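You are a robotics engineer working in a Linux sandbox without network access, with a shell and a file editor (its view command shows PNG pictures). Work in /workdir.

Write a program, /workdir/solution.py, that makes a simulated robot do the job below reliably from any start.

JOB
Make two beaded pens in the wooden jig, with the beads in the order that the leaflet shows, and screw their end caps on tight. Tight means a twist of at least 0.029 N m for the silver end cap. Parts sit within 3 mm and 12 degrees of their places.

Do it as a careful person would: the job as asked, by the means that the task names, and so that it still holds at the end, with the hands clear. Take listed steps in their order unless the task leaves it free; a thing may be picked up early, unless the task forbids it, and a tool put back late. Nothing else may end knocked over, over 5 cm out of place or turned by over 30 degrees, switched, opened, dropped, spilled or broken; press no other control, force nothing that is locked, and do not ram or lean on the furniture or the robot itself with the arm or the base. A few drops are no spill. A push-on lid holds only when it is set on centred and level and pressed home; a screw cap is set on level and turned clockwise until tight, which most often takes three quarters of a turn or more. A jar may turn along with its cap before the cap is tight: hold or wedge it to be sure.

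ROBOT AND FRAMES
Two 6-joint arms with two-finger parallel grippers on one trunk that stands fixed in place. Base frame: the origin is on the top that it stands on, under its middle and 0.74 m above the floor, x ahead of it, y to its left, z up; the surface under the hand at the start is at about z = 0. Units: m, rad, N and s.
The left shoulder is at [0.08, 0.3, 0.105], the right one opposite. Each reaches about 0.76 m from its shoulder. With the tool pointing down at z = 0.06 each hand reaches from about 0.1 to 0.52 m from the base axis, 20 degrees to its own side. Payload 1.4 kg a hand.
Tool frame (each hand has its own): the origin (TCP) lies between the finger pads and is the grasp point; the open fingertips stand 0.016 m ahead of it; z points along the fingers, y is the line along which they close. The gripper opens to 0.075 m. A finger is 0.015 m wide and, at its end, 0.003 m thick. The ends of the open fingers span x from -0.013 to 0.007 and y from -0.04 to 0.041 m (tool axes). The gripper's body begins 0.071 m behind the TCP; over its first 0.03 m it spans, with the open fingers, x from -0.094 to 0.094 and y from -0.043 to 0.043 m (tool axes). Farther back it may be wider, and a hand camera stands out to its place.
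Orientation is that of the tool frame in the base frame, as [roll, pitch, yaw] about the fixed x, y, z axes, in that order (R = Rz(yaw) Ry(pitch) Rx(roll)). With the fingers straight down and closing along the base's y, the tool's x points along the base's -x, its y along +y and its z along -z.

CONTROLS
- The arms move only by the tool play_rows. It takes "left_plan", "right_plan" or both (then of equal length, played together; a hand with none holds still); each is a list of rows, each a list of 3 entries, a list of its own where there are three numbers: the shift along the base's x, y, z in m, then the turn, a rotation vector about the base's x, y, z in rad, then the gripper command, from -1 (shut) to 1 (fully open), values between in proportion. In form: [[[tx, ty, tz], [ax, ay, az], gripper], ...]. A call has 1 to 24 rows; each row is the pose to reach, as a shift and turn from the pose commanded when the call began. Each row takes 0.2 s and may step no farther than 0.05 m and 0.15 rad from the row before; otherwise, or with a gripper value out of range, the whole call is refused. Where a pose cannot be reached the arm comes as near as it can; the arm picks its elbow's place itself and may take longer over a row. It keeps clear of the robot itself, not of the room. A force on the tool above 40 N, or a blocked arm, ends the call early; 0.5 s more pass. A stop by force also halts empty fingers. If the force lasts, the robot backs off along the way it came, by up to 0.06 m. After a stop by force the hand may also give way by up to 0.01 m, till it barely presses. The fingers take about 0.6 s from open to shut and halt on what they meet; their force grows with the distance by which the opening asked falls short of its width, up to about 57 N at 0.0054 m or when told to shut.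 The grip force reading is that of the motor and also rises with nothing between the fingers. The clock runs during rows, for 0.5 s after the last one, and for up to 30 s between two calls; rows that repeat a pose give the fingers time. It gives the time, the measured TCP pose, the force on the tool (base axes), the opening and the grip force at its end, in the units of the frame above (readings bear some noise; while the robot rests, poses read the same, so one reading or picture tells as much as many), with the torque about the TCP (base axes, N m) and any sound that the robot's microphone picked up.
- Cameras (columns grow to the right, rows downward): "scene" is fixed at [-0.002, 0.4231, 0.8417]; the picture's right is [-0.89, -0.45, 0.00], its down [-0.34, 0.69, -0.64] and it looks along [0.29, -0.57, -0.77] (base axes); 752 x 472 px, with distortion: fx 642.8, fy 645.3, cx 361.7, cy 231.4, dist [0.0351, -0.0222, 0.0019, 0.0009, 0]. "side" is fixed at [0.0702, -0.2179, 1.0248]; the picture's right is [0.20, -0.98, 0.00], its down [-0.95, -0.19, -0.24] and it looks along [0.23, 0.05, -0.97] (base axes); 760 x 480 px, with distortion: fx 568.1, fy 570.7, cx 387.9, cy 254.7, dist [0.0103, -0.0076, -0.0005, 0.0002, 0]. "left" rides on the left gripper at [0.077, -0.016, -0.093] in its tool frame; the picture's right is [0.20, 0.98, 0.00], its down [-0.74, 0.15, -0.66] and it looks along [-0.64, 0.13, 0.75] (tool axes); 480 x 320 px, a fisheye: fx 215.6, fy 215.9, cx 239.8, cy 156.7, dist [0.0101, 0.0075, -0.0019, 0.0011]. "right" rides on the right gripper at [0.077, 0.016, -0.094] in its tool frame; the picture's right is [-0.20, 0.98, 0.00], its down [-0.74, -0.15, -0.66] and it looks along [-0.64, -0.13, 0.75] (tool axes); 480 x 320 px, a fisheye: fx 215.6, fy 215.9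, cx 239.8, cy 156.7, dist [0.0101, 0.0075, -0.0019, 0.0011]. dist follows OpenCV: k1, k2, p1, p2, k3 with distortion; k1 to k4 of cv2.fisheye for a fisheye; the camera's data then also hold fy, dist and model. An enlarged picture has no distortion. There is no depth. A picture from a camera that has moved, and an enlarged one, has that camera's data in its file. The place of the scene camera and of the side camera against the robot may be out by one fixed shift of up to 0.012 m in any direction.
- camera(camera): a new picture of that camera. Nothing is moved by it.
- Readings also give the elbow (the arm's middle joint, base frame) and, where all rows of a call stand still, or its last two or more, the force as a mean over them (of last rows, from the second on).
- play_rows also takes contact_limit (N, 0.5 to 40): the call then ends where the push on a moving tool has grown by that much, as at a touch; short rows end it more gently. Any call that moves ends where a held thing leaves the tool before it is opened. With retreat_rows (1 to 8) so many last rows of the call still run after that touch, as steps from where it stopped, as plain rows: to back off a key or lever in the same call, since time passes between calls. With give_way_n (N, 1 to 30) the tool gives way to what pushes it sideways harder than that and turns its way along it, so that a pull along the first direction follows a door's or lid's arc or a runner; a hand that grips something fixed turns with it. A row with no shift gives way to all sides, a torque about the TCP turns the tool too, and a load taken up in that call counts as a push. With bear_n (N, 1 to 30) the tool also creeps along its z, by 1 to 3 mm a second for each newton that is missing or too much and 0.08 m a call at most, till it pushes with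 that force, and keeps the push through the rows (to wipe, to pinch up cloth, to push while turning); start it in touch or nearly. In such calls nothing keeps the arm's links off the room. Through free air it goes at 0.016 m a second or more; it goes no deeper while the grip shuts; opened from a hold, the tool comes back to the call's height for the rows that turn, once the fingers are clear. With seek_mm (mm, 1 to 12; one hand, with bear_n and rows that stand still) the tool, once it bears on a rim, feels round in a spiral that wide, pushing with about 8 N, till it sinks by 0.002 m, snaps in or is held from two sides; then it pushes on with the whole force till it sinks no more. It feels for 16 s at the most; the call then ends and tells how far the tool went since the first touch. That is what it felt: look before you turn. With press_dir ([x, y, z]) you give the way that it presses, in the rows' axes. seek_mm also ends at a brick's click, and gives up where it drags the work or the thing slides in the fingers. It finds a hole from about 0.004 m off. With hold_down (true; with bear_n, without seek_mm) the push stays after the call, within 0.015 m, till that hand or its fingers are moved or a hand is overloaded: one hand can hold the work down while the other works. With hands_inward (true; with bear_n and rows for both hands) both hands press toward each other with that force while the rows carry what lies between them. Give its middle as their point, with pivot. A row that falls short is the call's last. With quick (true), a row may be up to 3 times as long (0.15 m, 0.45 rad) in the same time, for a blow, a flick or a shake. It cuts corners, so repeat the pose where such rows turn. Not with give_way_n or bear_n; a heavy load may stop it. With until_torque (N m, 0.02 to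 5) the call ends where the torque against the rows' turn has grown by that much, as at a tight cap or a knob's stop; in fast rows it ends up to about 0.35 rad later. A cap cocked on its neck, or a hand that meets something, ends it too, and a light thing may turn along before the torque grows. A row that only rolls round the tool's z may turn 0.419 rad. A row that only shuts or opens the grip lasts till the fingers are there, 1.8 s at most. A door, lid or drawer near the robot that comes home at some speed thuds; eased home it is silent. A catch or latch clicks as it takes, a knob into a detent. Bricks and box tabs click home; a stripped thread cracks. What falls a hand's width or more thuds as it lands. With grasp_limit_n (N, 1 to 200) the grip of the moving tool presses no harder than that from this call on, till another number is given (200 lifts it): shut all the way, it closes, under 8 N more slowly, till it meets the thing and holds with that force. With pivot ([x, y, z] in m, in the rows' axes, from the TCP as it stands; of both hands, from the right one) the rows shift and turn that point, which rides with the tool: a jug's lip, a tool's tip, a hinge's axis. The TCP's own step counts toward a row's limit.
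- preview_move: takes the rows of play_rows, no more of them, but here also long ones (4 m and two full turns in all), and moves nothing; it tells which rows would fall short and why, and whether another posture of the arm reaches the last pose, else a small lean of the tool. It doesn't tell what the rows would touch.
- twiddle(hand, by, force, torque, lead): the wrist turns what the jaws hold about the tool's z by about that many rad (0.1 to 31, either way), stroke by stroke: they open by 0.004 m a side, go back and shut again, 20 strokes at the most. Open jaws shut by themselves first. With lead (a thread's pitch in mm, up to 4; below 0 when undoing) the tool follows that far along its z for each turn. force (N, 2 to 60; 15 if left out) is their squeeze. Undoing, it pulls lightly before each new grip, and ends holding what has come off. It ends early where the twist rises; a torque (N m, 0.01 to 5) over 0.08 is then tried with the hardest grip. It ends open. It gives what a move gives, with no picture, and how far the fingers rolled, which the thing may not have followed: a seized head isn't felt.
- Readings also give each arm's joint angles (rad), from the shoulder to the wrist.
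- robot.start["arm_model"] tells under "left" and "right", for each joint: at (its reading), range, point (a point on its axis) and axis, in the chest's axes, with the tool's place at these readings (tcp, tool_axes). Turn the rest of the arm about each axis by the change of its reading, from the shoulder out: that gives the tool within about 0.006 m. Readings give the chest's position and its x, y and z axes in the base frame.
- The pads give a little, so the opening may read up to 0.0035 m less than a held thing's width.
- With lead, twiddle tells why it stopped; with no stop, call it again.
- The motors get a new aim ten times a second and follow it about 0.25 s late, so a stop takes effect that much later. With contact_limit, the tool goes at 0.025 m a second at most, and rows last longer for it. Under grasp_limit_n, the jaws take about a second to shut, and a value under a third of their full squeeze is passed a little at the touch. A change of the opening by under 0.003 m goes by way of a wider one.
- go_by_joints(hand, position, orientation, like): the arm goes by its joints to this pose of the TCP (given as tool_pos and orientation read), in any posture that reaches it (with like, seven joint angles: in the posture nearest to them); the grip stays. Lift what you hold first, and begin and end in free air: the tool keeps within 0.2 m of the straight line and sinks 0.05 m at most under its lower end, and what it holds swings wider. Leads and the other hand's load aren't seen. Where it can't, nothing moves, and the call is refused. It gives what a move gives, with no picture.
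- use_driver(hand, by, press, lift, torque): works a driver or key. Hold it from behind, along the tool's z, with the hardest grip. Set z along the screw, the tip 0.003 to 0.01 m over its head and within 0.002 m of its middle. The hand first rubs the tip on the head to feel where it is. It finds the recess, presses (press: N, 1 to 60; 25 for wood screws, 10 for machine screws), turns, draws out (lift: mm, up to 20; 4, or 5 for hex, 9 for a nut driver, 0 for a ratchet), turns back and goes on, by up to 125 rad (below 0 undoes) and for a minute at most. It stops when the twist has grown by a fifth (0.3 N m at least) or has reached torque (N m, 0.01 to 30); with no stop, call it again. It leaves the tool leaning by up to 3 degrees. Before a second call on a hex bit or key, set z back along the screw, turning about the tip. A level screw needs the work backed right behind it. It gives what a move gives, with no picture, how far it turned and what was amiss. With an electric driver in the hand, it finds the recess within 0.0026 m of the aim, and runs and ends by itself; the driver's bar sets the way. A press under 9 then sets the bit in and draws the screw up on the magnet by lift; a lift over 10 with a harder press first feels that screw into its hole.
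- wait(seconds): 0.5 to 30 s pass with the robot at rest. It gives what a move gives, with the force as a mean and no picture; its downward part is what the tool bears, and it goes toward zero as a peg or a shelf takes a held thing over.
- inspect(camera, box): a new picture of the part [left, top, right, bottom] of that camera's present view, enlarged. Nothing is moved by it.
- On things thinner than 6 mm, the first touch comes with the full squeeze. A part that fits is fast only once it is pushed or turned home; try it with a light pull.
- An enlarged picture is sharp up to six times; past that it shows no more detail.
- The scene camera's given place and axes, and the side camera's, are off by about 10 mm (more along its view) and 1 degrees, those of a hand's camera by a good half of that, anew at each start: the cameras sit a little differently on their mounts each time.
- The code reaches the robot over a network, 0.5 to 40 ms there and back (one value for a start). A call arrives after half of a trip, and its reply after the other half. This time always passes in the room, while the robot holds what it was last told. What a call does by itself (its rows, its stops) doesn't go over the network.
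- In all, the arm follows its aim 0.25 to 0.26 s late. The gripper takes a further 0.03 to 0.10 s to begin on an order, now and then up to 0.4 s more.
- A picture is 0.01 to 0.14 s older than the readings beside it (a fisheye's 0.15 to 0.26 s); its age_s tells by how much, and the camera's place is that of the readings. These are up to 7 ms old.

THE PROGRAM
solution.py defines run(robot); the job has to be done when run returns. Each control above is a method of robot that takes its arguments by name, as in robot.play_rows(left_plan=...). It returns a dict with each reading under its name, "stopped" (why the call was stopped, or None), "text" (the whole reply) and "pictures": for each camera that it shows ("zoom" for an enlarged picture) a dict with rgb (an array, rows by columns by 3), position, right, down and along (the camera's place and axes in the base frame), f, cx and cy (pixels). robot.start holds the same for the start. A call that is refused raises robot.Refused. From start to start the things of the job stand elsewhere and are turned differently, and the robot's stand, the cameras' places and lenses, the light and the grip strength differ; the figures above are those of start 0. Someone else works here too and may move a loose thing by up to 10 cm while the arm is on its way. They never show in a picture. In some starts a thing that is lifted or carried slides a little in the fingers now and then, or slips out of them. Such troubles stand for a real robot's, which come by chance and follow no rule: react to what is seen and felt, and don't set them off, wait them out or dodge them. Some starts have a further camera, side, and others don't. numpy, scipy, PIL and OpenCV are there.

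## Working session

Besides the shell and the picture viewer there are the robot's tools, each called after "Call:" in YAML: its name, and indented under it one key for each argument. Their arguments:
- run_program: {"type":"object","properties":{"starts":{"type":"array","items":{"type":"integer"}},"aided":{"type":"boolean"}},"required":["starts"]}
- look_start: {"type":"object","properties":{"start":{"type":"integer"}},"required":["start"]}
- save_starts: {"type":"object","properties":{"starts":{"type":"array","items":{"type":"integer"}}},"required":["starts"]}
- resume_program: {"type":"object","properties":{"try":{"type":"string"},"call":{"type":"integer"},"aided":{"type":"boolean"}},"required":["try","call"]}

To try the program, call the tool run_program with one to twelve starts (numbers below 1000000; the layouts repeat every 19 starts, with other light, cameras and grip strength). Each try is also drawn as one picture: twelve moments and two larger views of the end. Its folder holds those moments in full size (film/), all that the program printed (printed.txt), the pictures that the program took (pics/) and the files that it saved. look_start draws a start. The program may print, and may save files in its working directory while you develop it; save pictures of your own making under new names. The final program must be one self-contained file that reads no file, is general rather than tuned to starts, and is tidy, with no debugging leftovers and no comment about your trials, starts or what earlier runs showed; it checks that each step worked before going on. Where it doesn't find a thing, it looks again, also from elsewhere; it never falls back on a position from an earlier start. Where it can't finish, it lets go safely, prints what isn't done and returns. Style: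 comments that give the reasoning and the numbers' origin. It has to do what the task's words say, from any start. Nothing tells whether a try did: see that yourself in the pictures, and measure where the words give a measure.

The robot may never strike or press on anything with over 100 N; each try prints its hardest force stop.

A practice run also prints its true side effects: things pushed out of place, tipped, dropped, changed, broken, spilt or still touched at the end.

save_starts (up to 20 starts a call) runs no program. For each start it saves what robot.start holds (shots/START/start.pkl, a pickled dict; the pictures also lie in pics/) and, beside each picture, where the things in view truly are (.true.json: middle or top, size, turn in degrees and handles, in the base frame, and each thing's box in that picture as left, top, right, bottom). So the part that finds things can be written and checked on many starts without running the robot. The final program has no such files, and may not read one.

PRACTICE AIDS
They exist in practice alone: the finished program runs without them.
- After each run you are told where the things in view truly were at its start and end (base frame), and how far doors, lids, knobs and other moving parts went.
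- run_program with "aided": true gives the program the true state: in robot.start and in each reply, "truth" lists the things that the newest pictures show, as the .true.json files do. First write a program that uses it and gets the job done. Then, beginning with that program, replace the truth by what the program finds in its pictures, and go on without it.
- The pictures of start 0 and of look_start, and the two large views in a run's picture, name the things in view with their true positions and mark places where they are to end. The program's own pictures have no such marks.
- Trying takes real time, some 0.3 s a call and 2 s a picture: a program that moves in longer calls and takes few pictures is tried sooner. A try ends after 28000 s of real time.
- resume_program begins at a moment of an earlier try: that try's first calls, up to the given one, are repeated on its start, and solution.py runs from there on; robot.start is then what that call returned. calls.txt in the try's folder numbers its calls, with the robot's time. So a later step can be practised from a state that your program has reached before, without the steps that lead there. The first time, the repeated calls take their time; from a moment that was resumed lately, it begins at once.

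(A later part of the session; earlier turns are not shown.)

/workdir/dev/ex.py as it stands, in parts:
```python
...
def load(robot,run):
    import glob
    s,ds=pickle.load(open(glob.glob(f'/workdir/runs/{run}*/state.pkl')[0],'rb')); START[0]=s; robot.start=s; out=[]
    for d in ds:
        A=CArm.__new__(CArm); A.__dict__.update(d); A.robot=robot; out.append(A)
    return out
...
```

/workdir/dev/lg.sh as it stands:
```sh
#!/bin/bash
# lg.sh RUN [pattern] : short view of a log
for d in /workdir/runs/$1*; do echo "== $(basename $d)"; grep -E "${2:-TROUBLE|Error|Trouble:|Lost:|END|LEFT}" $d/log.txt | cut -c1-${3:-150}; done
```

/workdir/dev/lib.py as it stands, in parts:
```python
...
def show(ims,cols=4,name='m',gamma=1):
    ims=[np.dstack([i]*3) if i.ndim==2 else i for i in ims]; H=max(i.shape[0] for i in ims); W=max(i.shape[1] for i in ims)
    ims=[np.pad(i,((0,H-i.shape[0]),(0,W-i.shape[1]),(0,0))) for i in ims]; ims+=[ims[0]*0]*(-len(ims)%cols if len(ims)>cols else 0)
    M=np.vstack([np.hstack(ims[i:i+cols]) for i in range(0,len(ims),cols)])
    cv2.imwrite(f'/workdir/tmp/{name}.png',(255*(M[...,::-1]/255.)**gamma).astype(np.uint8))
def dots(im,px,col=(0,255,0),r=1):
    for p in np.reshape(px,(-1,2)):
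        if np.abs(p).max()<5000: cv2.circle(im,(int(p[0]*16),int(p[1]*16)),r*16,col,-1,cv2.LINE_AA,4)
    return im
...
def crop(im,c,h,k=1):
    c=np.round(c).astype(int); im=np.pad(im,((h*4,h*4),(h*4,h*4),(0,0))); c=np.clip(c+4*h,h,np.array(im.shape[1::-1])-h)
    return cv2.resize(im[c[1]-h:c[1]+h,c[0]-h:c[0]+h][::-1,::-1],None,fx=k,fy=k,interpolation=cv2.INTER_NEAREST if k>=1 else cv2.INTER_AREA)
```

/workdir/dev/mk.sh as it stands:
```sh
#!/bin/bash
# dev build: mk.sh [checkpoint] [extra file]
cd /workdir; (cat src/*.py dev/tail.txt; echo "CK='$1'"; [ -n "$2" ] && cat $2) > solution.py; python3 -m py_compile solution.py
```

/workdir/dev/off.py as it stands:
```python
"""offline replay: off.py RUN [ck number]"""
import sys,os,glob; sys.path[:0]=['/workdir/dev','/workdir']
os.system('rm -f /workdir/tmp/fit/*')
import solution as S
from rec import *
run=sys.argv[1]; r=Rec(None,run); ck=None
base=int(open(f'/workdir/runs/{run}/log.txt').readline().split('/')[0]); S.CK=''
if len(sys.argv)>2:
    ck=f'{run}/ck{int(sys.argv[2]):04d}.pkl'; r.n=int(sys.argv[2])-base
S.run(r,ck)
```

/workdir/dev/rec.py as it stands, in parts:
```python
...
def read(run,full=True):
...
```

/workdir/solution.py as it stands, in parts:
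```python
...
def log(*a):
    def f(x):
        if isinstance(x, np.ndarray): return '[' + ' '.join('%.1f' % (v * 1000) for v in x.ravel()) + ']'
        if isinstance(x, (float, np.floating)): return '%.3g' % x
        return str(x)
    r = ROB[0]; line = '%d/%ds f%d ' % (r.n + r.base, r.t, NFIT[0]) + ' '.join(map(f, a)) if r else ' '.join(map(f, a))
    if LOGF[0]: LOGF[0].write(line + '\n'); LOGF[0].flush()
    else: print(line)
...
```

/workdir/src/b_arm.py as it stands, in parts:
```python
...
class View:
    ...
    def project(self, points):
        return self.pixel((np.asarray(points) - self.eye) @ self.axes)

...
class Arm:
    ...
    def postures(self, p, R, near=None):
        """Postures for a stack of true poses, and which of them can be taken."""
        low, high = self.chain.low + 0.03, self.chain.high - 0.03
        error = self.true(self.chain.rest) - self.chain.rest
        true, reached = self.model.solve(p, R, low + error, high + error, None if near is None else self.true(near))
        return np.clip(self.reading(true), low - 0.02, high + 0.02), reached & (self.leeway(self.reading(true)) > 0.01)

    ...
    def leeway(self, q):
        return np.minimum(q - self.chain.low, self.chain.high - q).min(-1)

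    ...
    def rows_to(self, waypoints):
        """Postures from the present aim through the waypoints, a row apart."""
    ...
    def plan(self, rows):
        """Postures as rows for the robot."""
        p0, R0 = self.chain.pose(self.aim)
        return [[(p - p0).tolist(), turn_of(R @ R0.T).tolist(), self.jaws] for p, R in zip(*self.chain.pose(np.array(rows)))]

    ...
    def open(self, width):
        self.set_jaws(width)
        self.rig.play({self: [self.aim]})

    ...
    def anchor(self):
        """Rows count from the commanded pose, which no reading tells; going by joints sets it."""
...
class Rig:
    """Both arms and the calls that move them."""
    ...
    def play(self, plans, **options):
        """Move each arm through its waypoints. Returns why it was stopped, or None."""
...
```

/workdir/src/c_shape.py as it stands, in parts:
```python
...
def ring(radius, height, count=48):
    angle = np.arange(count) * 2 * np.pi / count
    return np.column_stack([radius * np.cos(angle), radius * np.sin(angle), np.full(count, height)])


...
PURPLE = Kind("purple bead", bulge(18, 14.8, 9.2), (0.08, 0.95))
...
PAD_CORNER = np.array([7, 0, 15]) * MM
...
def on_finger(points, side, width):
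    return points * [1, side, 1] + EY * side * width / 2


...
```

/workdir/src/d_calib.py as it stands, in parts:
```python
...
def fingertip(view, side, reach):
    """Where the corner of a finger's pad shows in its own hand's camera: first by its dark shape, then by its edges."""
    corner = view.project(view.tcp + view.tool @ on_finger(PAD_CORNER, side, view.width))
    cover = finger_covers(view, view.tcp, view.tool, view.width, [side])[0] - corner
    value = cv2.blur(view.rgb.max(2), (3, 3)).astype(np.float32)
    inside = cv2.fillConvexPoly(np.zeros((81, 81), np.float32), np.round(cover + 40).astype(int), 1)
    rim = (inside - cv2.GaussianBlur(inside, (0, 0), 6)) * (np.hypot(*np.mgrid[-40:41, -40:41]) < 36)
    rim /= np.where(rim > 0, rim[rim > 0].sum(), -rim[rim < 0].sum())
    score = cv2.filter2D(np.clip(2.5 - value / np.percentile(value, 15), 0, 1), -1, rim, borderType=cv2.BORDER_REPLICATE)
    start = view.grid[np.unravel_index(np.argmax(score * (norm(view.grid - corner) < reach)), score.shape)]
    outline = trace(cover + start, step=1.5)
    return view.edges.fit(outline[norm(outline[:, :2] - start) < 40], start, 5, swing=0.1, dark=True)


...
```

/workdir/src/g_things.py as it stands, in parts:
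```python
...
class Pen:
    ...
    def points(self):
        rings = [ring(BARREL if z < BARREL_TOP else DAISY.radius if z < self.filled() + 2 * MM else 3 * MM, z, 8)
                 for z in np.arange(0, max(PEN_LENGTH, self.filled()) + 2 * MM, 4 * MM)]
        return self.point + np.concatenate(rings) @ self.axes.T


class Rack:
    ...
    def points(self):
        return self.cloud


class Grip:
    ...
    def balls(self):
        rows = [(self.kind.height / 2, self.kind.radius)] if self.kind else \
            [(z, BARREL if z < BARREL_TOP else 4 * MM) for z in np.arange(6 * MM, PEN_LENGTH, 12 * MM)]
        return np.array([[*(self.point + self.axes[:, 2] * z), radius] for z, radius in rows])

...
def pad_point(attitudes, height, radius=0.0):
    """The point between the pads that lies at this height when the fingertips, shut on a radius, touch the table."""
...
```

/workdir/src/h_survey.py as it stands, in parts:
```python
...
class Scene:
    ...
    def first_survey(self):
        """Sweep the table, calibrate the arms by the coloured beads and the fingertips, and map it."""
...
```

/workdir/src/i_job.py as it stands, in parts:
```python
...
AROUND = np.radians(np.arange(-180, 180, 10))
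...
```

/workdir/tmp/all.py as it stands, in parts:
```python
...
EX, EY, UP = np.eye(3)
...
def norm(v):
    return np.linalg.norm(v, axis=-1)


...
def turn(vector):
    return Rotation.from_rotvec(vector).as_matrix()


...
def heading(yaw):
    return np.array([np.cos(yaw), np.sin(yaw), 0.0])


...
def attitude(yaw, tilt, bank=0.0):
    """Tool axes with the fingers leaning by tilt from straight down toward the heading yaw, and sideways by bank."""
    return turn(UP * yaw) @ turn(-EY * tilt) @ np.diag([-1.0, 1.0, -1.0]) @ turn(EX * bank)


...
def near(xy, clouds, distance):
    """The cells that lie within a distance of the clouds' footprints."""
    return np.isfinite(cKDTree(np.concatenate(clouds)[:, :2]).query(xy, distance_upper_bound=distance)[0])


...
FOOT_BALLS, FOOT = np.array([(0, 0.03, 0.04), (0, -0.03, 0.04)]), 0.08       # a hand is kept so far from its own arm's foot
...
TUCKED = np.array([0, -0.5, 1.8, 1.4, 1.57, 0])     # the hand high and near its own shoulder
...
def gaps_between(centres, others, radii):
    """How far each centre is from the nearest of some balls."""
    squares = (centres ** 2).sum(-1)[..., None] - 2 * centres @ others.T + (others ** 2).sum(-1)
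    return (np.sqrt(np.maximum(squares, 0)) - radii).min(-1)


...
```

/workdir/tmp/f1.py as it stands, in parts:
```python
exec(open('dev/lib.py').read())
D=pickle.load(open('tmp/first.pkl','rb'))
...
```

View /workdir/tmp/m.png

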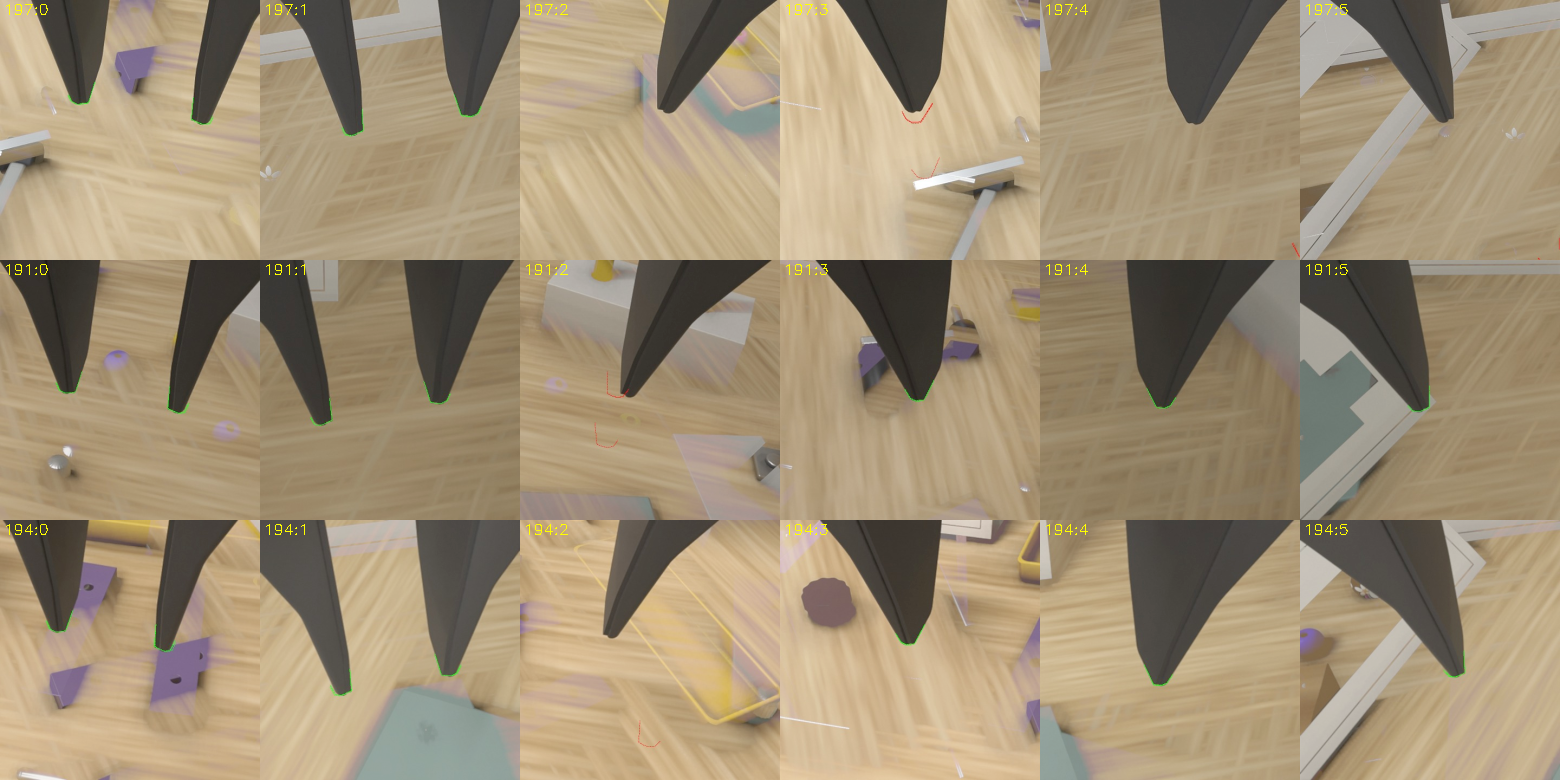

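```bash
cd /workdir; cat > tmp/dbg.py <<'E'
_ft=fingertip
def fingertip(view, side, reach):
    f=_ft(view,side,reach); corner = view.project(view.tcp + view.tool @ on_finger(PAD_CORNER, side, view.width))
    print(view.arm.side,side,'%.4f'%view.width,reach,np.round(corner),np.round(f.pixel),'%.2f'%f.share,view.size); return f
def DEV(job): job.scene.first_survey()
E
dev/mk.sh "" tmp/dbg.py; python3 dev/off.py 050_start197 2>&1 | head -20
```

```text
left -1 0.0190 140 [156. 175.] [127. 259.] 0.80 [480 480]
left 1 0.0190 140 [336. 207.] [316. 289.] 0.88 [480 480]
right -1 0.0185 140 [147. 207.] [108. 266.] 0.87 [480 480]
right 1 0.0185 140 [322. 176.] [289. 238.] 0.80 [480 480]
left -1 0.0747 140 [274. 205.] [0 0] 0.00 [480 480]
left 1 0.0747 140 [220. 198.] [200. 152.] 0.20 [480 480]
right -1 0.0746 140 [256. 198.] [-5. -5.] 0.00 [480 480]
right 1 0.0746 140 [209. 205.] [0 0] 0.00 [480 480]
left -1 0.0190 25 [124. 257.] [126. 260.] 0.70 [480 480]
left 1 0.0190 25 [319. 289.] [316. 290.] 0.81 [480 480]
right -1 0.0185 25 [105. 266.] [108. 268.] 0.83 [480 480]
right 1 0.0185 25 [291. 236.] [289. 239.] 0.69 [480 480]
left -1 0.0747 25 [223. 277.] [0 0] 0.00 [480 480]
left 1 0.0747 25 [221. 274.] [220. 255.] 0.07 [480 480]
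right -1 0.0746 25 [203. 253.] [-5. -5.] 0.00 [480 480]
right 1 0.0746 25 [197. 259.] [0 0] 0.00 [480 480]
left -1 0.0190 25 [124. 258.] [126. 260.] 0.70 [480 480]
left 1 0.0190 25 [318. 290.] [316. 290.] 0.80 [480 480]
right -1 0.0185 25 [106. 268.] [109. 268.] 0.85 [480 480]
right 1 0.0185 25 [291. 238.] [289. 239.] 0.69 [480 480]
```

```bash
cd /workdir; python3 - <<'E'
p='src/d_calib.py'; s=open(p).read()
s=s.replace('''    score = cv2.filter2D(np.clip(2.5 - value / np.percentile(value, 15), 0, 1), -1, rim, borderType=cv2.BORDER_REPLICATE)
''','''    finger, table = np.percentile(value, [3, 60])
    score = cv2.filter2D(np.clip(1.5 - 2 * (value - finger) / (table - finger), 0, 1), -1, rim.astype(float))
''')
s=s.replace("value = cv2.blur(view.rgb.max(2), (3, 3)).astype(np.float32)","value = cv2.blur(view.rgb.max(2), (3, 3)).astype(float)")
s=s.replace("np.zeros((81, 81), np.float32), np.round(cover + 40)","np.zeros((81, 81)), np.round(cover + 40)").replace("rim.astype(float))","rim)")
open(p,'w').write(s)
E
dev/mk.sh "" tmp/dbg.py; for s in 190 191 194 197; do python3 dev/off.py 050_start$s 2>&1 | head -32 | sed -n '1,8p;25,32p' | awk '{printf "%s ", $(NF-2)}'; echo; done; python3 dev/off.py 050_start190 2>&1 | head -32 | sed -n '1,8p;25,32p'
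```

```text
0.80 0.85 0.81 0.71 0.87 0.83 0.88 0.89 0.70 0.74 0.74 0.69 0.80 0.87 0.89 0.83 
0.67 0.72 0.83 0.72 0.72 0.89 0.89 0.87 0.67 0.81 0.78 0.69 0.76 0.92 0.90 0.79 
0.64 0.74 0.73 0.64 0.69 0.91 0.89 0.72 0.68 0.84 0.80 0.65 0.72 0.92 0.91 0.74 
0.80 0.88 0.87 0.80 0.89 0.82 0.78 0.83 0.70 0.82 0.85 0.69 0.81 0.89 0.87 0.76 
left -1 0.0185 140 [158. 180.] [140.  80.] 0.80 [480 480]
left 1 0.0185 140 [334. 211.] [328. 114.] 0.85 [480 480]
right -1 0.0185 140 [150. 208.] [172. 173.] 0.81 [480 480]
right 1 0.0185 140 [324. 178.] [352. 142.] 0.71 [480 480]
left -1 0.0750 140 [274. 208.] [239. 109.] 0.87 [480 480]
left 1 0.0750 140 [223. 194.] [233. 108.] 0.83 [480 480]
right -1 0.0747 140 [259. 199.] [266. 166.] 0.88 [480 480]
right 1 0.0747 140 [206. 207.] [243. 169.] 0.89 [480 480]
left -1 0.0185 25 [140.  79.] [140.  79.] 0.70 [480 480]
left 1 0.0185 25 [328. 114.] [328. 114.] 0.74 [480 480]
right -1 0.0185 25 [170. 172.] [172. 173.] 0.74 [480 480]
right 1 0.0185 25 [353. 140.] [352. 141.] 0.69 [480 480]
left -1 0.0750 25 [239. 111.] [239. 111.] 0.80 [480 480]
left 1 0.0750 25 [232. 109.] [232. 108.] 0.87 [480 480]
right -1 0.0747 25 [266. 167.] [266. 167.] 0.89 [480 480]
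right 1 0.0747 25 [243. 171.] [243. 171.] 0.83 [480 480]
```

```bash
cd /workdir; dev/lg.sh 049_start203 'STEP|TROUB|pick|seen|down|width|chart|may|ASTRAY' 190 | sed -n '8,60p'
```

```text
99/96s f16 width 0.01
100/98s f16 STEP seat_blank
131/125s f24 STEP fetch_part purple bead
131/125s f24 pick [357.3 -201.7 7.4] [0.0 0.0 1000.0] right 0.721 0.349 0.55 True
136/131s f25 seen 0.679 0.5 True [1.5 -3.3 2.0]
138/133s f25 down [-0.2 -0.7 0.5]
139/135s f25 width 0.0179
140/137s f25 STEP thread
160/151s f32 STEP fetch_part purple bead
160/151s f32 pick [168.3 365.3 7.4] [0.0 0.0 1000.0] left 8.15 -0.349 -0.45 False
165/157s f33 seen 0.159 -0.232 False [5.3 12.0 -4.8]
168/160s f34 seen 0.151 -0.215 False [3.5 -7.4 8.3]
172/163s f35 TROUBLE the purple bead is not where it was seen 
172/163s f35 STEP survey_again
256/233s f35 chart pur93,398 dai312,328 dai404,-140 yel236,181 yel103,27 pin368,-30 pin290,201 end364,374 end400,58
256/233s f35 STEP fetch_part purple bead
256/233s f35 pick [93.0 398.2 7.4] [0.0 0.0 1000.0] left 94.8 1.22 -0.45 False
256/233s f35 TROUBLE the purple bead is out of reach 
256/233s f35 STEP survey_again
340/306s f35 chart pur90,412 dai312,328 dai404,-140 yel236,180 yel104,27 pin368,-30 pin290,201 end364,376 end400,58
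340/306s f35 STEP fetch_part purple bead
340/306s f35 pick [90.0 412.0 7.4] [0.0 0.0 1000.0] left 9.38 1.4 -0.45 False
341/306s f35 may left hand would fall short: row 19, 20 (row 19: the arm would meet the robot's body; short by 0.022 m and 0.0 rad; no clear posture reaches the last pose from here)
344/313s f35 may left hand would fall short: row 19, 20 (row 19: the arm would meet the robot's body; short by 0.022 m and 0.0 rad; no clear posture reaches the last pose from here)
345/313s f35 may left hand would fall short: row 19, 20 (row 19: the arm would meet the robot's body; short by 0.022 m and 0.0 rad; no clear posture reaches the last pose from here)
345/313s f35 TROUBLE the left arm finds no free way 
345/313s f35 STEP fetch_part purple bead
345/313s f35 pick [90.0 412.0 7.4] [0.0 0.0 1000.0] left 17.4 1.4 -0.45 False
346/313s f35 may left hand would fall short: row 19, 20 (row 19: the arm would meet the robot's body; short by 0.022 m and 0.0 rad; no clear posture reaches the last pose from here)
349/316s f35 may left hand would fall short: row 19, 20 (row 19: the arm would meet the robot's body; short by 0.022 m and 0.0 rad; no clear posture reaches the last pose from here)
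350/316s f35 may left hand would fall short: row 19, 20 (row 19: the arm would meet the robot's body; short by 0.022 m and 0.0 rad; no clear posture reaches the last pose from here)
350/316s f35 TROUBLE the left arm finds no free way 
350/316s f35 STEP fetch_part purple bead
350/316s f35 pick [90.0 412.0 7.4] [0.0 0.0 1000.0] left 25.4 1.4 -0.45 False
351/316s f35 may left hand would fall short: row 19, 20 (row 19: the arm would meet the robot's body; short by 0.022 m and 0.0 rad; no clear posture reaches the last pose from here)
354/318s f35 may left hand would fall short: row 19, 20 (row 19: the arm would meet the robot's body; short by 0.022 m and 0.0 rad; no clear posture reaches the last pose from here)
355/318s f35 may left hand would fall short: row 19, 20 (row 19: the arm would meet the robot's body; short by 0.022 m and 0.0 rad; no clear posture reaches the last pose from here)
355/318s f35 TROUBLE the left arm finds no free way 
355/318s f35 STEP fetch_part purple bead
355/318s f35 pick [90.0 412.0 7.4] [0.0 0.0 1000.0] left 33.4 1.4 -0.45 False
356/318s f35 may left hand would fall short: row 19, 20 (row 19: the arm would meet the robot's body; short by 0.022 m and 0.0 rad; no clear posture reaches the last pose from here)
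359/321s f35 may left hand would fall short: row 19, 20 (row 19: the arm would meet the robot's body; short by 0.022 m and 0.0 rad; no clear posture reaches the last pose from here)
360/321s f35 may left hand would fall short: row 19, 20 (row 19: the arm would meet the robot's body; short by 0.022 m and 0.0 rad; no clear posture reaches the last pose from here)
360/321s f35 TROUBLE the left arm finds no free way 
360/321s f35 STEP fetch_part purple bead
360/321s f35 pick [90.0 412.0 7.4] [0.0 0.0 1000.0] left 41.4 1.4 -0.45 False
361/321s f35 may left hand would fall short: row 19, 20 (row 19: the arm would meet the robot's body; short by 0.022 m and 0.0 rad; no clear posture reaches the last pose from here)
364/324s f35 may left hand would fall short: row 19, 20 (row 19: the arm would meet the robot's body; short by 0.022 m and 0.0 rad; no clear posture reaches the last pose from here)
365/324s f35 may left hand would fall short: row 19, 20 (row 19: the arm would meet the robot's body; short by 0.022 m and 0.0 rad; no clear posture reaches the last pose from here)
365/324s f35 TROUBLE the left arm finds no free way 
365/324s f35 STEP fetch_part purple bead
365/324s f35 pick [90.0 412.0 7.4] [0.0 0.0 1000.0] left 44.3 1.22 -0.1 False
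366/324s f35 may left hand would fall short: row 11, 12, 13 (row 11: the arm would meet the robot's body; short by 0.005 m and 0.035 rad; no clear posture reaches the last pose from here)
```

```bash
cd /workdir; cat > tmp/near.py <<'E'
def DEV(job):
    rig=job.rig; arm=rig.arms[0]; rob=rig.robot
    arm.anchor(); rig.play({arm:[TUCKED]})
    rng=np.random.default_rng(0); out=[]
    poses=np.array([(y,t,b) for t in (-0.68,-0.6,-0.45,-0.3,-0.1,0.1,0.3,0.5) for y in AROUND for b in np.arange(-4,5)*0.17])
    A=np.array([attitude(*p) for p in poses]); off=np.einsum("nij,nj->ni",A,pad_point(A,PURPLE.height/2,PURPLE.radius))
    for r in (0.085,0.104,0.125):
        c=arm.chain.base+heading(0.0)*r+UP*0.0074
        q,ok=arm.postures(c-off,A)
        cen,rad=balls(arm,q,0.032); ok&=((cen[...,2]-rad)[:,22:].min(1)>-0.002)
        idx=np.flatnonzero(ok); log('r',r,len(idx))
        for i in rng.permutation(idx)[:130]:
            rows=arm.rows_to([q[i]]); plan=arm.plan(rows[::-1][::1+len(rows)//24][::-1])
            t=rob.preview_move(left_plan=plan)['text']; out.append((r,poses[i],q[i],t))
    pickle.dump(out,open('near.pkl','wb'))
E
dev/mk.sh "" tmp/near.py
```

```text
(no output)
```

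Call:
run_program:
  starts: [203]

```text
start 203: the program ran to its end; ended at 9 s after 392 calls; force stops 0; side effects: none; picture: runs/051_start203/film.png
truly, at the start (base frame, m): pen blank middle [0.471, 0.302, 0.082], turned -113.0 degrees; purple round bead middle [0.167, 0.367, 0.008], turned 45.0 degrees; black daisy bead middle [0.307, 0.326, 0.019], turned -162.0 degrees; yellow drum bead middle [0.235, 0.18, 0.007], turned 14.0 degrees; pink round bead middle [0.289, 0.2, 0.007], turned -110.0 degrees; pen blank middle [0.441, 0.237, 0.082], turned -113.0 degrees; purple round bead middle [0.357, -0.203, 0.008], turned -74.0 degrees; black daisy bead middle [0.398, -0.14, 0.009], turned -13.0 degrees; yellow drum bead middle [0.1, 0.026, 0.007], turned -82.0 degrees; pink round bead middle [0.367, -0.031, 0.007], turned -88.0 degrees; silver end cap middle [0.359, 0.371, 0.006], turned -87.0 degrees; silver end cap middle [0.396, 0.056, 0.007], turned -153.0 degrees; pen blank rack middle [0.456, 0.27, 0.02], turned -113.0 degrees; bead board middle [0.273, 0.306, 0.008], turned -90.0 degrees; bearing cover middle [0.315, 0.45, 0.005], turned -87.0 degrees; catch tray middle [0.43, 0.475, 0.009], turned -90.0 degrees
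truly, at the end (base frame, m): pen blank middle [0.471, 0.302, 0.082], turned -113.0 degrees; purple round bead middle [0.167, 0.367, 0.008], turned 45.0 degrees; black daisy bead middle [0.307, 0.326, 0.019], turned -162.0 degrees; yellow drum bead middle [0.235, 0.18, 0.007], turned 14.0 degrees; pink round bead middle [0.289, 0.2, 0.007], turned -110.0 degrees; pen blank middle [0.441, 0.237, 0.082], turned -113.0 degrees; purple round bead middle [0.357, -0.203, 0.008], turned -74.0 degrees; black daisy bead middle [0.398, -0.14, 0.009], turned -13.0 degrees; yellow drum bead middle [0.1, 0.026, 0.007], turned -82.0 degrees; pink round bead middle [0.367, -0.031, 0.007], turned -88.0 degrees; silver end cap middle [0.359, 0.371, 0.006], turned -87.0 degrees; silver end cap middle [0.396, 0.056, 0.007], turned -153.0 degrees; bead board middle [0.273, 0.306, 0.008], turned -90.0 degrees; bead board middle [0.255, -0.14, 0.008], turned -90.0 degrees; bearing cover middle [0.315, 0.45, 0.005], turned -87.0 degrees; crank handle middle [0.187, 0.471, 0.009], turned -90.0 degrees
```

```bash
cd /workdir; cat > tmp/n2.py <<'E'
exec(open('dev/lib.py').read())
log0=read('051_start203'); rig=Rig(type('R',(),{'start':log0[0]})); arm=rig.arms[0]
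print(arm.chain.low,arm.chain.high, arm.chain.points[:2])
D=pickle.load(open('runs/051_start203/near.pkl','rb'))
import re
Q=np.array([d[2] for d in D]); bad=np.array(['would meet' in d[3] for d in D]); R=np.array([d[0] for d in D]); P=np.array([d[1] for d in D])
print(Counter(re.sub(r'[\d\.]+','#',d[3])[-110:] for d in D).most_common(6))
cen,rad=balls(arm,Q,0.032)
for r in np.unique(R):
    m=R==r; print(r,m.sum(),'ok',(~bad[m]).sum()); print(np.c_[P,Q,arm.leeway(Q)][m&~bad][:14])
# cylinder gap
loc=np.einsum('nij,nki->nkj',turn(np.outer(Q[:,0]*np.sign(arm.chain.axes[0,2]),UP)),cen-arm.chain.base)
g=(gaps_between(cen[:,:-8],arm.chain.base+FOOT_BALLS,FOOT)-rad[:-8]); w=g.argmin(1); g=g.min(1)
print('foot gap ok',np.percentile(g[~bad],[0,10,50])*1000,'bad',np.percentile(g[bad],[50,90,100])*1000, Counter(w[bad]))
pickle.dump((cen-arm.chain.base,loc,rad,bad,Q,P,R),open('tmp/n.pkl','wb'))
E
python3 tmp/n2.py
```

```text
[-2.58 -1.54  0.42 -1.54  0.03 -2.06] [3.02 2.06 3.05 1.54 3.11 2.06] [[0.06 0.3  0.06]
 [0.08 0.3  0.1 ]]
[("the arm would meet the robot's body; short by # m and # rad; no clear posture reaches the last pose from here)", 127), ('every row is in reach', 117), (' posture reaches the last pose from here; it does with the tool turned by [-#, #, -#] rad about the base axes)', 50), ('r posture reaches the last pose from here; it does with the tool turned by [-#, #, #] rad about the base axes)', 48), ('ar posture reaches the last pose from here; it does with the tool turned by [#, #, #] rad about the base axes)', 33), ('r posture reaches the last pose from here; it does with the tool turned by [#, #, -#] rad about the base axes)', 13)]
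0.085 130 ok 17
[[-1.92 -0.45  0.68  0.69  0.28  2.39  1.27  1.68 -1.02  0.27]
 [ 0.17 -0.3  -0.34  0.23 -0.03  2.45  1.12  1.77  0.39  0.41]
 [ 0.35 -0.45 -0.51  0.21  0.22  2.34  1.22  1.78  0.51  0.32]
 [-0.87 -0.3   0.34  0.16 -0.01  2.44  1.16  1.5  -0.67  0.38]
 [ 1.57 -0.3  -0.51 -0.46  0.07  2.43  1.22  1.56  1.03  0.31]
 [-0.87 -0.1   0.51 -0.07 -0.02  2.43  1.2   1.35 -0.97  0.34]
 [-0.52 -0.45  0.68 -0.22  0.35  2.27  1.29  1.33 -0.67  0.25]
 [ 0.7  -0.6  -0.34 -0.17  0.29  2.31  1.23  1.59  0.43  0.31]
 [-0.52 -0.3   0.68 -0.27  0.24  2.32  1.26  1.29 -0.79  0.28]
 [ 1.57 -0.6  -0.51 -0.62  0.3   2.37  1.23  1.45  0.75  0.3 ]
 [ 0.87 -0.68  0.17 -0.7   0.23  2.42  1.14  1.29  0.14  0.39]
 [ 1.4  -0.45 -0.51 -0.44  0.2   2.37  1.23  1.54  0.83  0.3 ]
 [ 1.05 -0.6  -0.34 -0.39  0.26  2.34  1.21  1.51  0.53  0.32]
 [ 0.7  -0.1  -0.51  0.17 -0.03  2.44  1.19  1.82  0.9   0.35]]
0.104 130 ok 43
[[-1.4  -0.68  0.17  0.72  0.25  2.39  1.16  1.83 -0.53  0.38]
 [-0.52 -0.45  0.51 -0.1   0.29  2.25  1.25  1.39 -0.56  0.29]
 [-1.92 -0.45  0.68  0.64  0.32  2.32  1.28  1.72 -1.06  0.25]
 [-0.35 -0.45  0.68 -0.3   0.38  2.21  1.29  1.27 -0.61  0.24]
 [ 0.52 -0.6   0.34 -0.56  0.25  2.35  1.16  1.25 -0.03  0.38]
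 [-1.57 -0.68  0.17  0.83  0.21  2.45  1.13  1.87 -0.58  0.41]
 [-0.52 -0.3   0.68 -0.25  0.3   2.25  1.28  1.28 -0.77  0.26]
 [-0.35 -0.68 -0.17  0.33  0.36  2.24  1.22  1.75 -0.02  0.32]
 [ 1.75 -0.68 -0.17 -0.94  0.16  2.51  1.1   1.24  0.63  0.43]
 [ 2.27 -0.1  -0.68 -0.64  0.12  2.41  1.29  1.45  1.56  0.24]
 [-1.05 -0.6   0.51  0.25  0.41  2.2   1.3   1.58 -0.63  0.24]
 [-1.05  0.5   0.68 -0.39  0.13  2.34  1.37  1.1  -1.79  0.17]
 [ 1.05 -0.68  0.17 -0.75  0.23  2.41  1.12  1.22  0.24  0.42]
 [ 0.35  0.3  -0.68  0.62 -0.04  2.46  1.2   2.15  1.22  0.34]]
0.125 130 ok 57
[[-1.05 -0.3   0.68  0.05  0.39  2.12  1.35  1.42 -0.95  0.19]
 [-0.87  0.3   0.17 -0.18 -0.45  2.58  1.01  1.23 -1.08  0.47]
 [-0.35 -0.45  0.34 -0.07  0.27  2.2   1.21  1.43 -0.38  0.33]
 [ 0.35  0.1  -0.68  0.45  0.11  2.33  1.18  2.09  0.96  0.36]
 [ 0.87 -0.1   0.   -0.28 -0.27  2.52  0.97  1.52  0.59  0.53]
 [-1.4   0.1   0.51  0.08  0.07  2.3   1.25  1.36 -1.39  0.29]
 [ 2.09 -0.1  -0.51 -0.49  0.02  2.4   1.23  1.47  1.55  0.31]
 [-1.4   0.5   0.51 -0.22  0.08  2.31  1.34  1.17 -1.88  0.18]
 [ 0.87 -0.6   0.34 -0.7   0.2   2.39  1.09  1.14  0.15  0.44]
 [ 0.35 -0.45 -0.68  0.28  0.44  2.12  1.32  1.89  0.59  0.21]
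 [ 0.   -0.3   0.68 -0.51  0.27  2.28  1.2   1.12 -0.54  0.34]
 [-1.92 -0.3   0.68  0.51  0.3   2.25  1.31  1.7  -1.25  0.23]
 [-1.4  -0.68 -0.17  0.89  0.15  2.49  1.04  2.04 -0.44  0.5 ]
 [-0.7  -0.1   0.68 -0.21  0.27  2.21  1.28  1.24 -0.98  0.25]]
foot gap ok [-26.89 -12.52   8.23] bad [-41.35  -6.04  23.28] Counter({np.int64(30): 66, np.int64(19): 52, np.int64(8): 36, np.int64(21): 25, np.int64(24): 23, np.int64(10): 15, np.int64(23): 14, np.int64(25): 13, np.int64(22): 9, np.int64(7): 3, np.int64(18): 3, np.int64(9): 3, np.int64(20): 2, np.int64(26): 2, np.int64(11): 2, np.int64(4): 1, np.int64(0): 1, np.int64(13): 1, np.int64(2): 1, np.int64(17): 1})
```

```bash
cd /workdir; cat > tmp/n3.py <<'E'
import pickle,numpy as np
from scipy.optimize import minimize
np.set_printoptions(precision=3,suppress=True,linewidth=200)
cen,loc,rad,bad,Q,P,R=pickle.load(open('tmp/n.pkl','rb'))
def gap(x,C,sel):
    B=x.reshape(-1,4); return (np.linalg.norm(C[:,sel,None]-B[:,:3],axis=-1)-B[:,3]-rad[sel,None]).min((1,2))
def loss(x,C,sel): g=gap(x,C,sel); return np.logaddexp(0,np.where(bad,g,-g)/0.002).sum()+100*np.sum(x.reshape(-1,4)[:,1]**2)
rng=np.random.default_rng(0)
for name,C in (('fixed',cen),('rot',loc)):
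  for sel in (np.arange(31),np.arange(22,31)):
    for nb in (1,2):
        best=min((minimize(loss,np.c_[rng.normal(0,0.02,(nb,2)),rng.uniform(0,0.14,nb),np.full(nb,0.06)].ravel(),(C,sel),method='Nelder-Mead',options=dict(maxfev=1500)) for _ in range(4)),key=lambda r:r.fun)
        g=gap(best.x,C,sel); print(name,len(sel),nb,'%.0f'%best.fun,best.x,'err',((g<0)!=bad).sum(),'bad max',np.sort(g[bad])[-3:],'ok min',np.sort(g[~bad])[:3])
E
python3 tmp/n3.py
```

```text
fixed 31 1 61 [0.026 0.003 0.087 0.051] err 21 bad max [0.01  0.012 0.013] ok min [-0.008 -0.005 -0.005]
fixed 31 2 44 [ 0.029  0.001  0.091  0.047 -0.002  0.079  0.019  0.06 ] err 15 bad max [0.008 0.013 0.014] ok min [-0.007 -0.005 -0.003]
fixed 9 1 70 [0.036 0.002 0.072 0.056] err 22 bad max [0.011 0.012 0.013] ok min [-0.009 -0.006 -0.006]
fixed 9 2 70 [ 0.036  0.002  0.072  0.056  0.029  0.     0.312 -0.005] err 22 bad max [0.011 0.012 0.013] ok min [-0.009 -0.006 -0.006]
rot 31 1 69 [ 0.029 -0.     0.091  0.048] err 21 bad max [0.017 0.018 0.018] ok min [-0.011 -0.007 -0.006]
rot 31 2 47 [ 0.04   0.005  0.098  0.037 -0.044 -0.117  0.03   0.108] err 17 bad max [0.003 0.005 0.02 ] ok min [-0.007 -0.007 -0.006]
rot 9 1 64 [0.05  0.002 0.082 0.04 ] err 21 bad max [0.01  0.011 0.012] ok min [-0.006 -0.006 -0.006]
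rot 9 2 47 [ 0.051  0.003  0.09   0.035  0.072 -0.033 -0.234  0.253] err 22 bad max [0.004 0.011 0.012] ok min [-0.006 -0.004 -0.003]
```

```bash
cd /workdir; cat > tmp/ft.py <<'E'
exec(open('dev/lib.py').read())
ims=[]
for s in (13,0):
  st=pickle.load(open(f'shots/{s}/start.pkl','rb'))
  for cam in st['pictures']:
    if cam in('left','right'): continue
    p=st['pictures'][cam]; A=np.column_stack([p['right'],p['down'],p['along']]); im=p['rgb'].copy()
    def pr(X): d=(X-np.array(p['position']))@A; return d[...,:2]/d[...,2:]*p['f']+[p['cx'],p['cy']]
    for sy in (1,-1):
        b=np.array([0.06,0.3*sy,0]); dots(im,pr(b+ring(0.05,0,24)),(255,0,0),1); dots(im,pr(b+ring(0.1,0,24)),(0,255,0),1)
    for sy in (1,-1): ims.append(crop(im,pr(np.array([0.06,0.3*sy,0.03])),110,2)[::-1,::-1])
show(ims,4,gamma=0.7)
E
python3 tmp/ft.py
```

```text
(no output)
```

View /workdir/tmp/m.png

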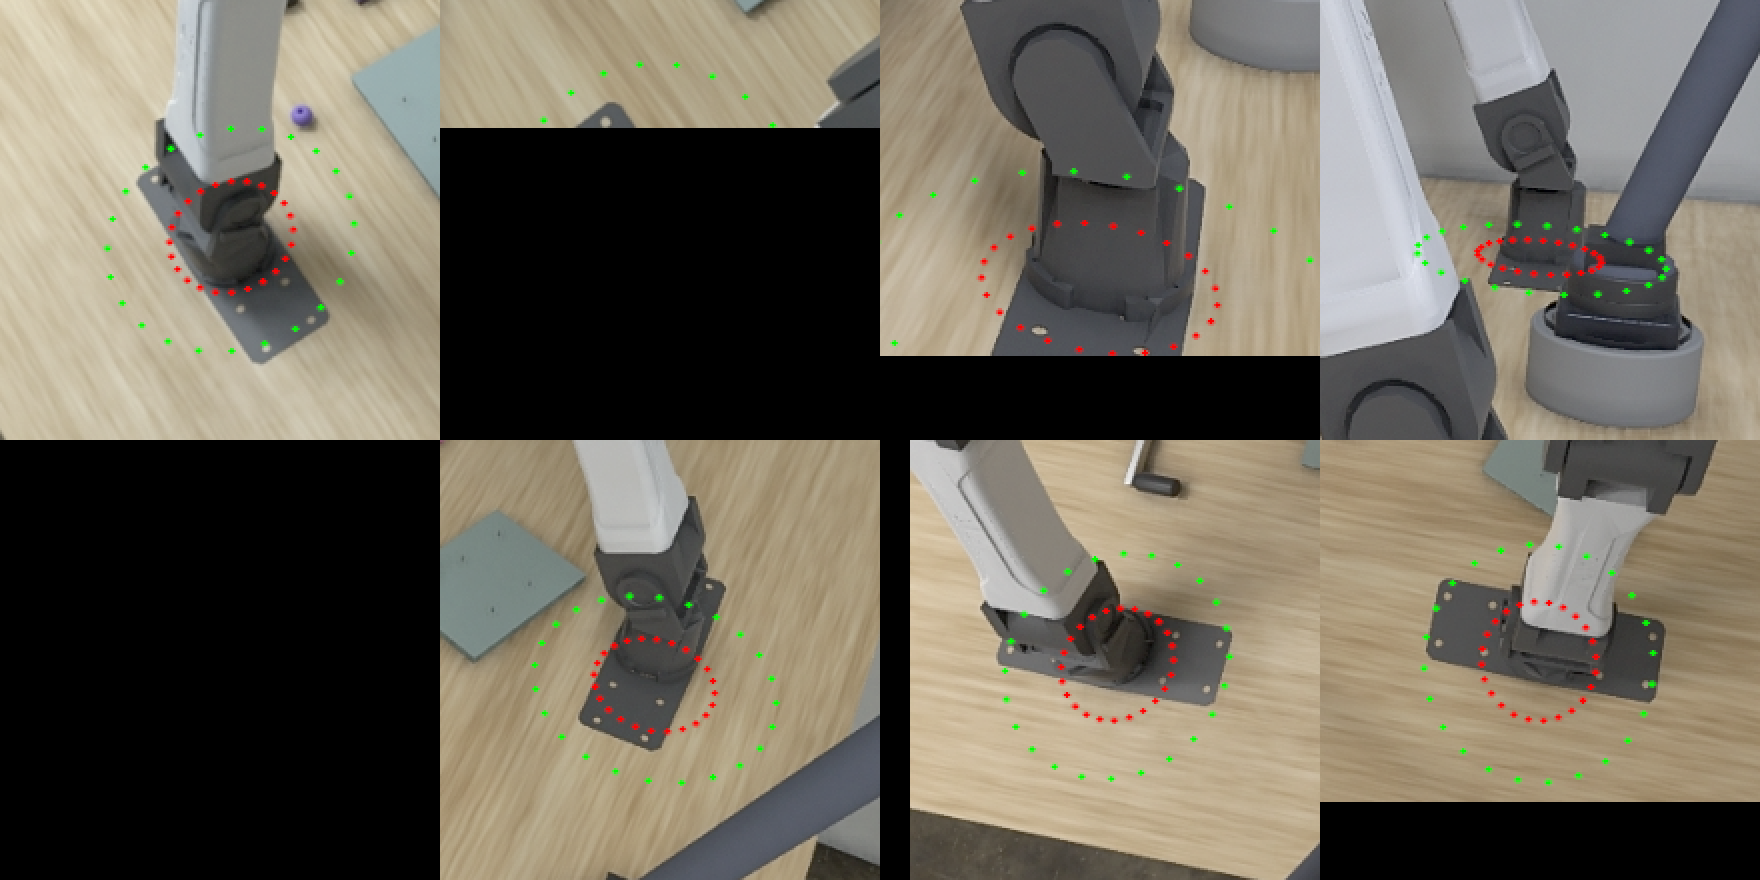

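```bash
cd /workdir; python3 - <<'E'
s=open('tmp/near.py').read()
s=s.replace("for r in (0.085,0.104,0.125):","for r in ((0.032,0.103),(0.032,0.12),(0.055,0.09),(0.07,0.06),(0.07,-0.07),(0.0,-0.13)):").replace("heading(0.0)*r","np.r_[r,0]").replace("[:130]","[:80]")
s=s.replace("ok&=((cen","ok&=(gaps_between(cen[:,:31],(arm.chain.base+[0.028,0,0.088])[None],0.04)-rad[:31]).min(1)>0; ok&=((cen")
open('tmp/near2.py','w').write(s)
E
dev/mk.sh "" tmp/near2.py
```

```text
(no output)
```

Call:
run_program:
  starts: [203]

```text
start 203: the program ran to its end; ended at 11 s after 482 calls; force stops 0; side effects: none; picture: runs/052_start203/film.png
truly, at the start (base frame, m): pen blank middle [0.471, 0.302, 0.082], turned -113.0 degrees; purple round bead middle [0.167, 0.367, 0.008], turned 45.0 degrees; black daisy bead middle [0.307, 0.326, 0.019], turned -162.0 degrees; yellow drum bead middle [0.235, 0.18, 0.007], turned 14.0 degrees; pink round bead middle [0.289, 0.2, 0.007], turned -110.0 degrees; pen blank middle [0.441, 0.237, 0.082], turned -113.0 degrees; purple round bead middle [0.357, -0.203, 0.008], turned -74.0 degrees; black daisy bead middle [0.398, -0.14, 0.009], turned -13.0 degrees; yellow drum bead middle [0.1, 0.026, 0.007], turned -82.0 degrees; pink round bead middle [0.367, -0.031, 0.007], turned -88.0 degrees; silver end cap middle [0.359, 0.371, 0.006], turned -87.0 degrees; silver end cap middle [0.396, 0.056, 0.007], turned -153.0 degrees; pen blank rack middle [0.456, 0.27, 0.02], turned -113.0 degrees; bead board middle [0.273, 0.306, 0.008], turned -90.0 degrees; bearing cover middle [0.315, 0.45, 0.005], turned -87.0 degrees; catch tray middle [0.43, 0.475, 0.009], turned -90.0 degrees
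truly, at the end (base frame, m): pen blank middle [0.471, 0.302, 0.082], turned -113.0 degrees; purple round bead middle [0.167, 0.367, 0.008], turned 45.0 degrees; black daisy bead middle [0.307, 0.326, 0.019], turned -162.0 degrees; yellow drum bead middle [0.235, 0.18, 0.007], turned 14.0 degrees; pink round bead middle [0.289, 0.2, 0.007], turned -110.0 degrees; pen blank middle [0.441, 0.237, 0.082], turned -113.0 degrees; purple round bead middle [0.357, -0.203, 0.008], turned -74.0 degrees; black daisy bead middle [0.398, -0.14, 0.009], turned -13.0 degrees; yellow drum bead middle [0.1, 0.026, 0.007], turned -82.0 degrees; pink round bead middle [0.367, -0.031, 0.007], turned -88.0 degrees; silver end cap middle [0.359, 0.371, 0.006], turned -87.0 degrees; silver end cap middle [0.396, 0.056, 0.007], turned -153.0 degrees; bead board middle [0.273, 0.306, 0.008], turned -90.0 degrees; bead board middle [0.255, -0.14, 0.008], turned -90.0 degrees; bearing cover middle [0.315, 0.45, 0.005], turned -87.0 degrees; crank handle middle [0.187, 0.471, 0.009], turned -90.0 degrees
```

```bash
cd /workdir; cat > tmp/n4.py <<'E'
exec(open('dev/lib.py').read())
from scipy.optimize import minimize
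np.set_printoptions(precision=3)
rig=Rig(type('R',(),{'start':read('051_start203')[0]})); arm=rig.arms[0]
D=pickle.load(open('runs/051_start203/near.pkl','rb'))+pickle.load(open('runs/052_start203/near.pkl','rb'))
Q=np.array([d[2] for d in D]); bad=np.array(['would meet' in d[3] for d in D]); P=np.array([d[1] for d in D])
for r in dict.fromkeys(d[0] for d in D):
    m=np.array([d[0]==r for d in D]); print(r,m.sum(),(~bad[m]).sum(),'bank0 ok',(~bad[m]&(np.abs(P[m,2])<0.01)).sum())
cen,rad=balls(arm,Q,0.032); C=cen[:,:31]-arm.chain.base; rad=rad[:31]
loc=np.einsum('nij,nki->nkj',turn(np.outer(Q[:,0]*np.sign(arm.chain.axes[0,2]),UP)),C)
def gap(x):
    g1=norm(loc-[x[0],0,x[1]])-x[2]; g2=norm(np.maximum(np.abs(C)-[0.035,0.1,x[3]],0))-x[4]; g3=norm(np.maximum(np.abs(C)-[0.03,0.03,x[5]],0))-x[6]
    return (np.min([g1,g2,g3],0)-rad).min(1)
def loss(x): g=gap(x); return np.logaddexp(0,np.where(bad,g,-g)/0.002).sum()
for x0 in ([0.028,0.088,0.051,0.005,0.01,0.06,0.01],[0.04,0.09,0.04,0.02,0.005,0.05,0.02]):
    r=minimize(loss,x0,method='Nelder-Mead',options=dict(maxfev=1500)); g=gap(r.x)
    print(r.fun,r.x,((g<0)!=bad).sum(),np.sort(g[bad])[-8:],np.sort(g[~bad])[:5])
E
python3 tmp/n4.py
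```

```text
0.085 130 17 bank0 ok 0
0.104 130 43 bank0 ok 0
0.125 130 57 bank0 ok 5
(0.032, 0.103) 80 9 bank0 ok 1
(0.032, 0.12) 80 29 bank0 ok 5
(0.055, 0.09) 80 15 bank0 ok 1
(0.07, 0.06) 80 23 bank0 ok 3
(0.07, -0.07) 80 30 bank0 ok 5
(0.0, -0.13) 80 13 bank0 ok 2
326.6673761329897 [ 0.039  0.094  0.039  0.062  0.008 -0.037 -0.05 ] 111 [0.009 0.009 0.009 0.01  0.011 0.011 0.011 0.012] [-0.018 -0.017 -0.015 -0.011 -0.011]
326.66732859774055 [ 0.039  0.094  0.039  0.062  0.008  0.128 -0.025] 111 [0.009 0.009 0.009 0.01  0.011 0.011 0.011 0.012] [-0.018 -0.017 -0.015 -0.011 -0.011]
```

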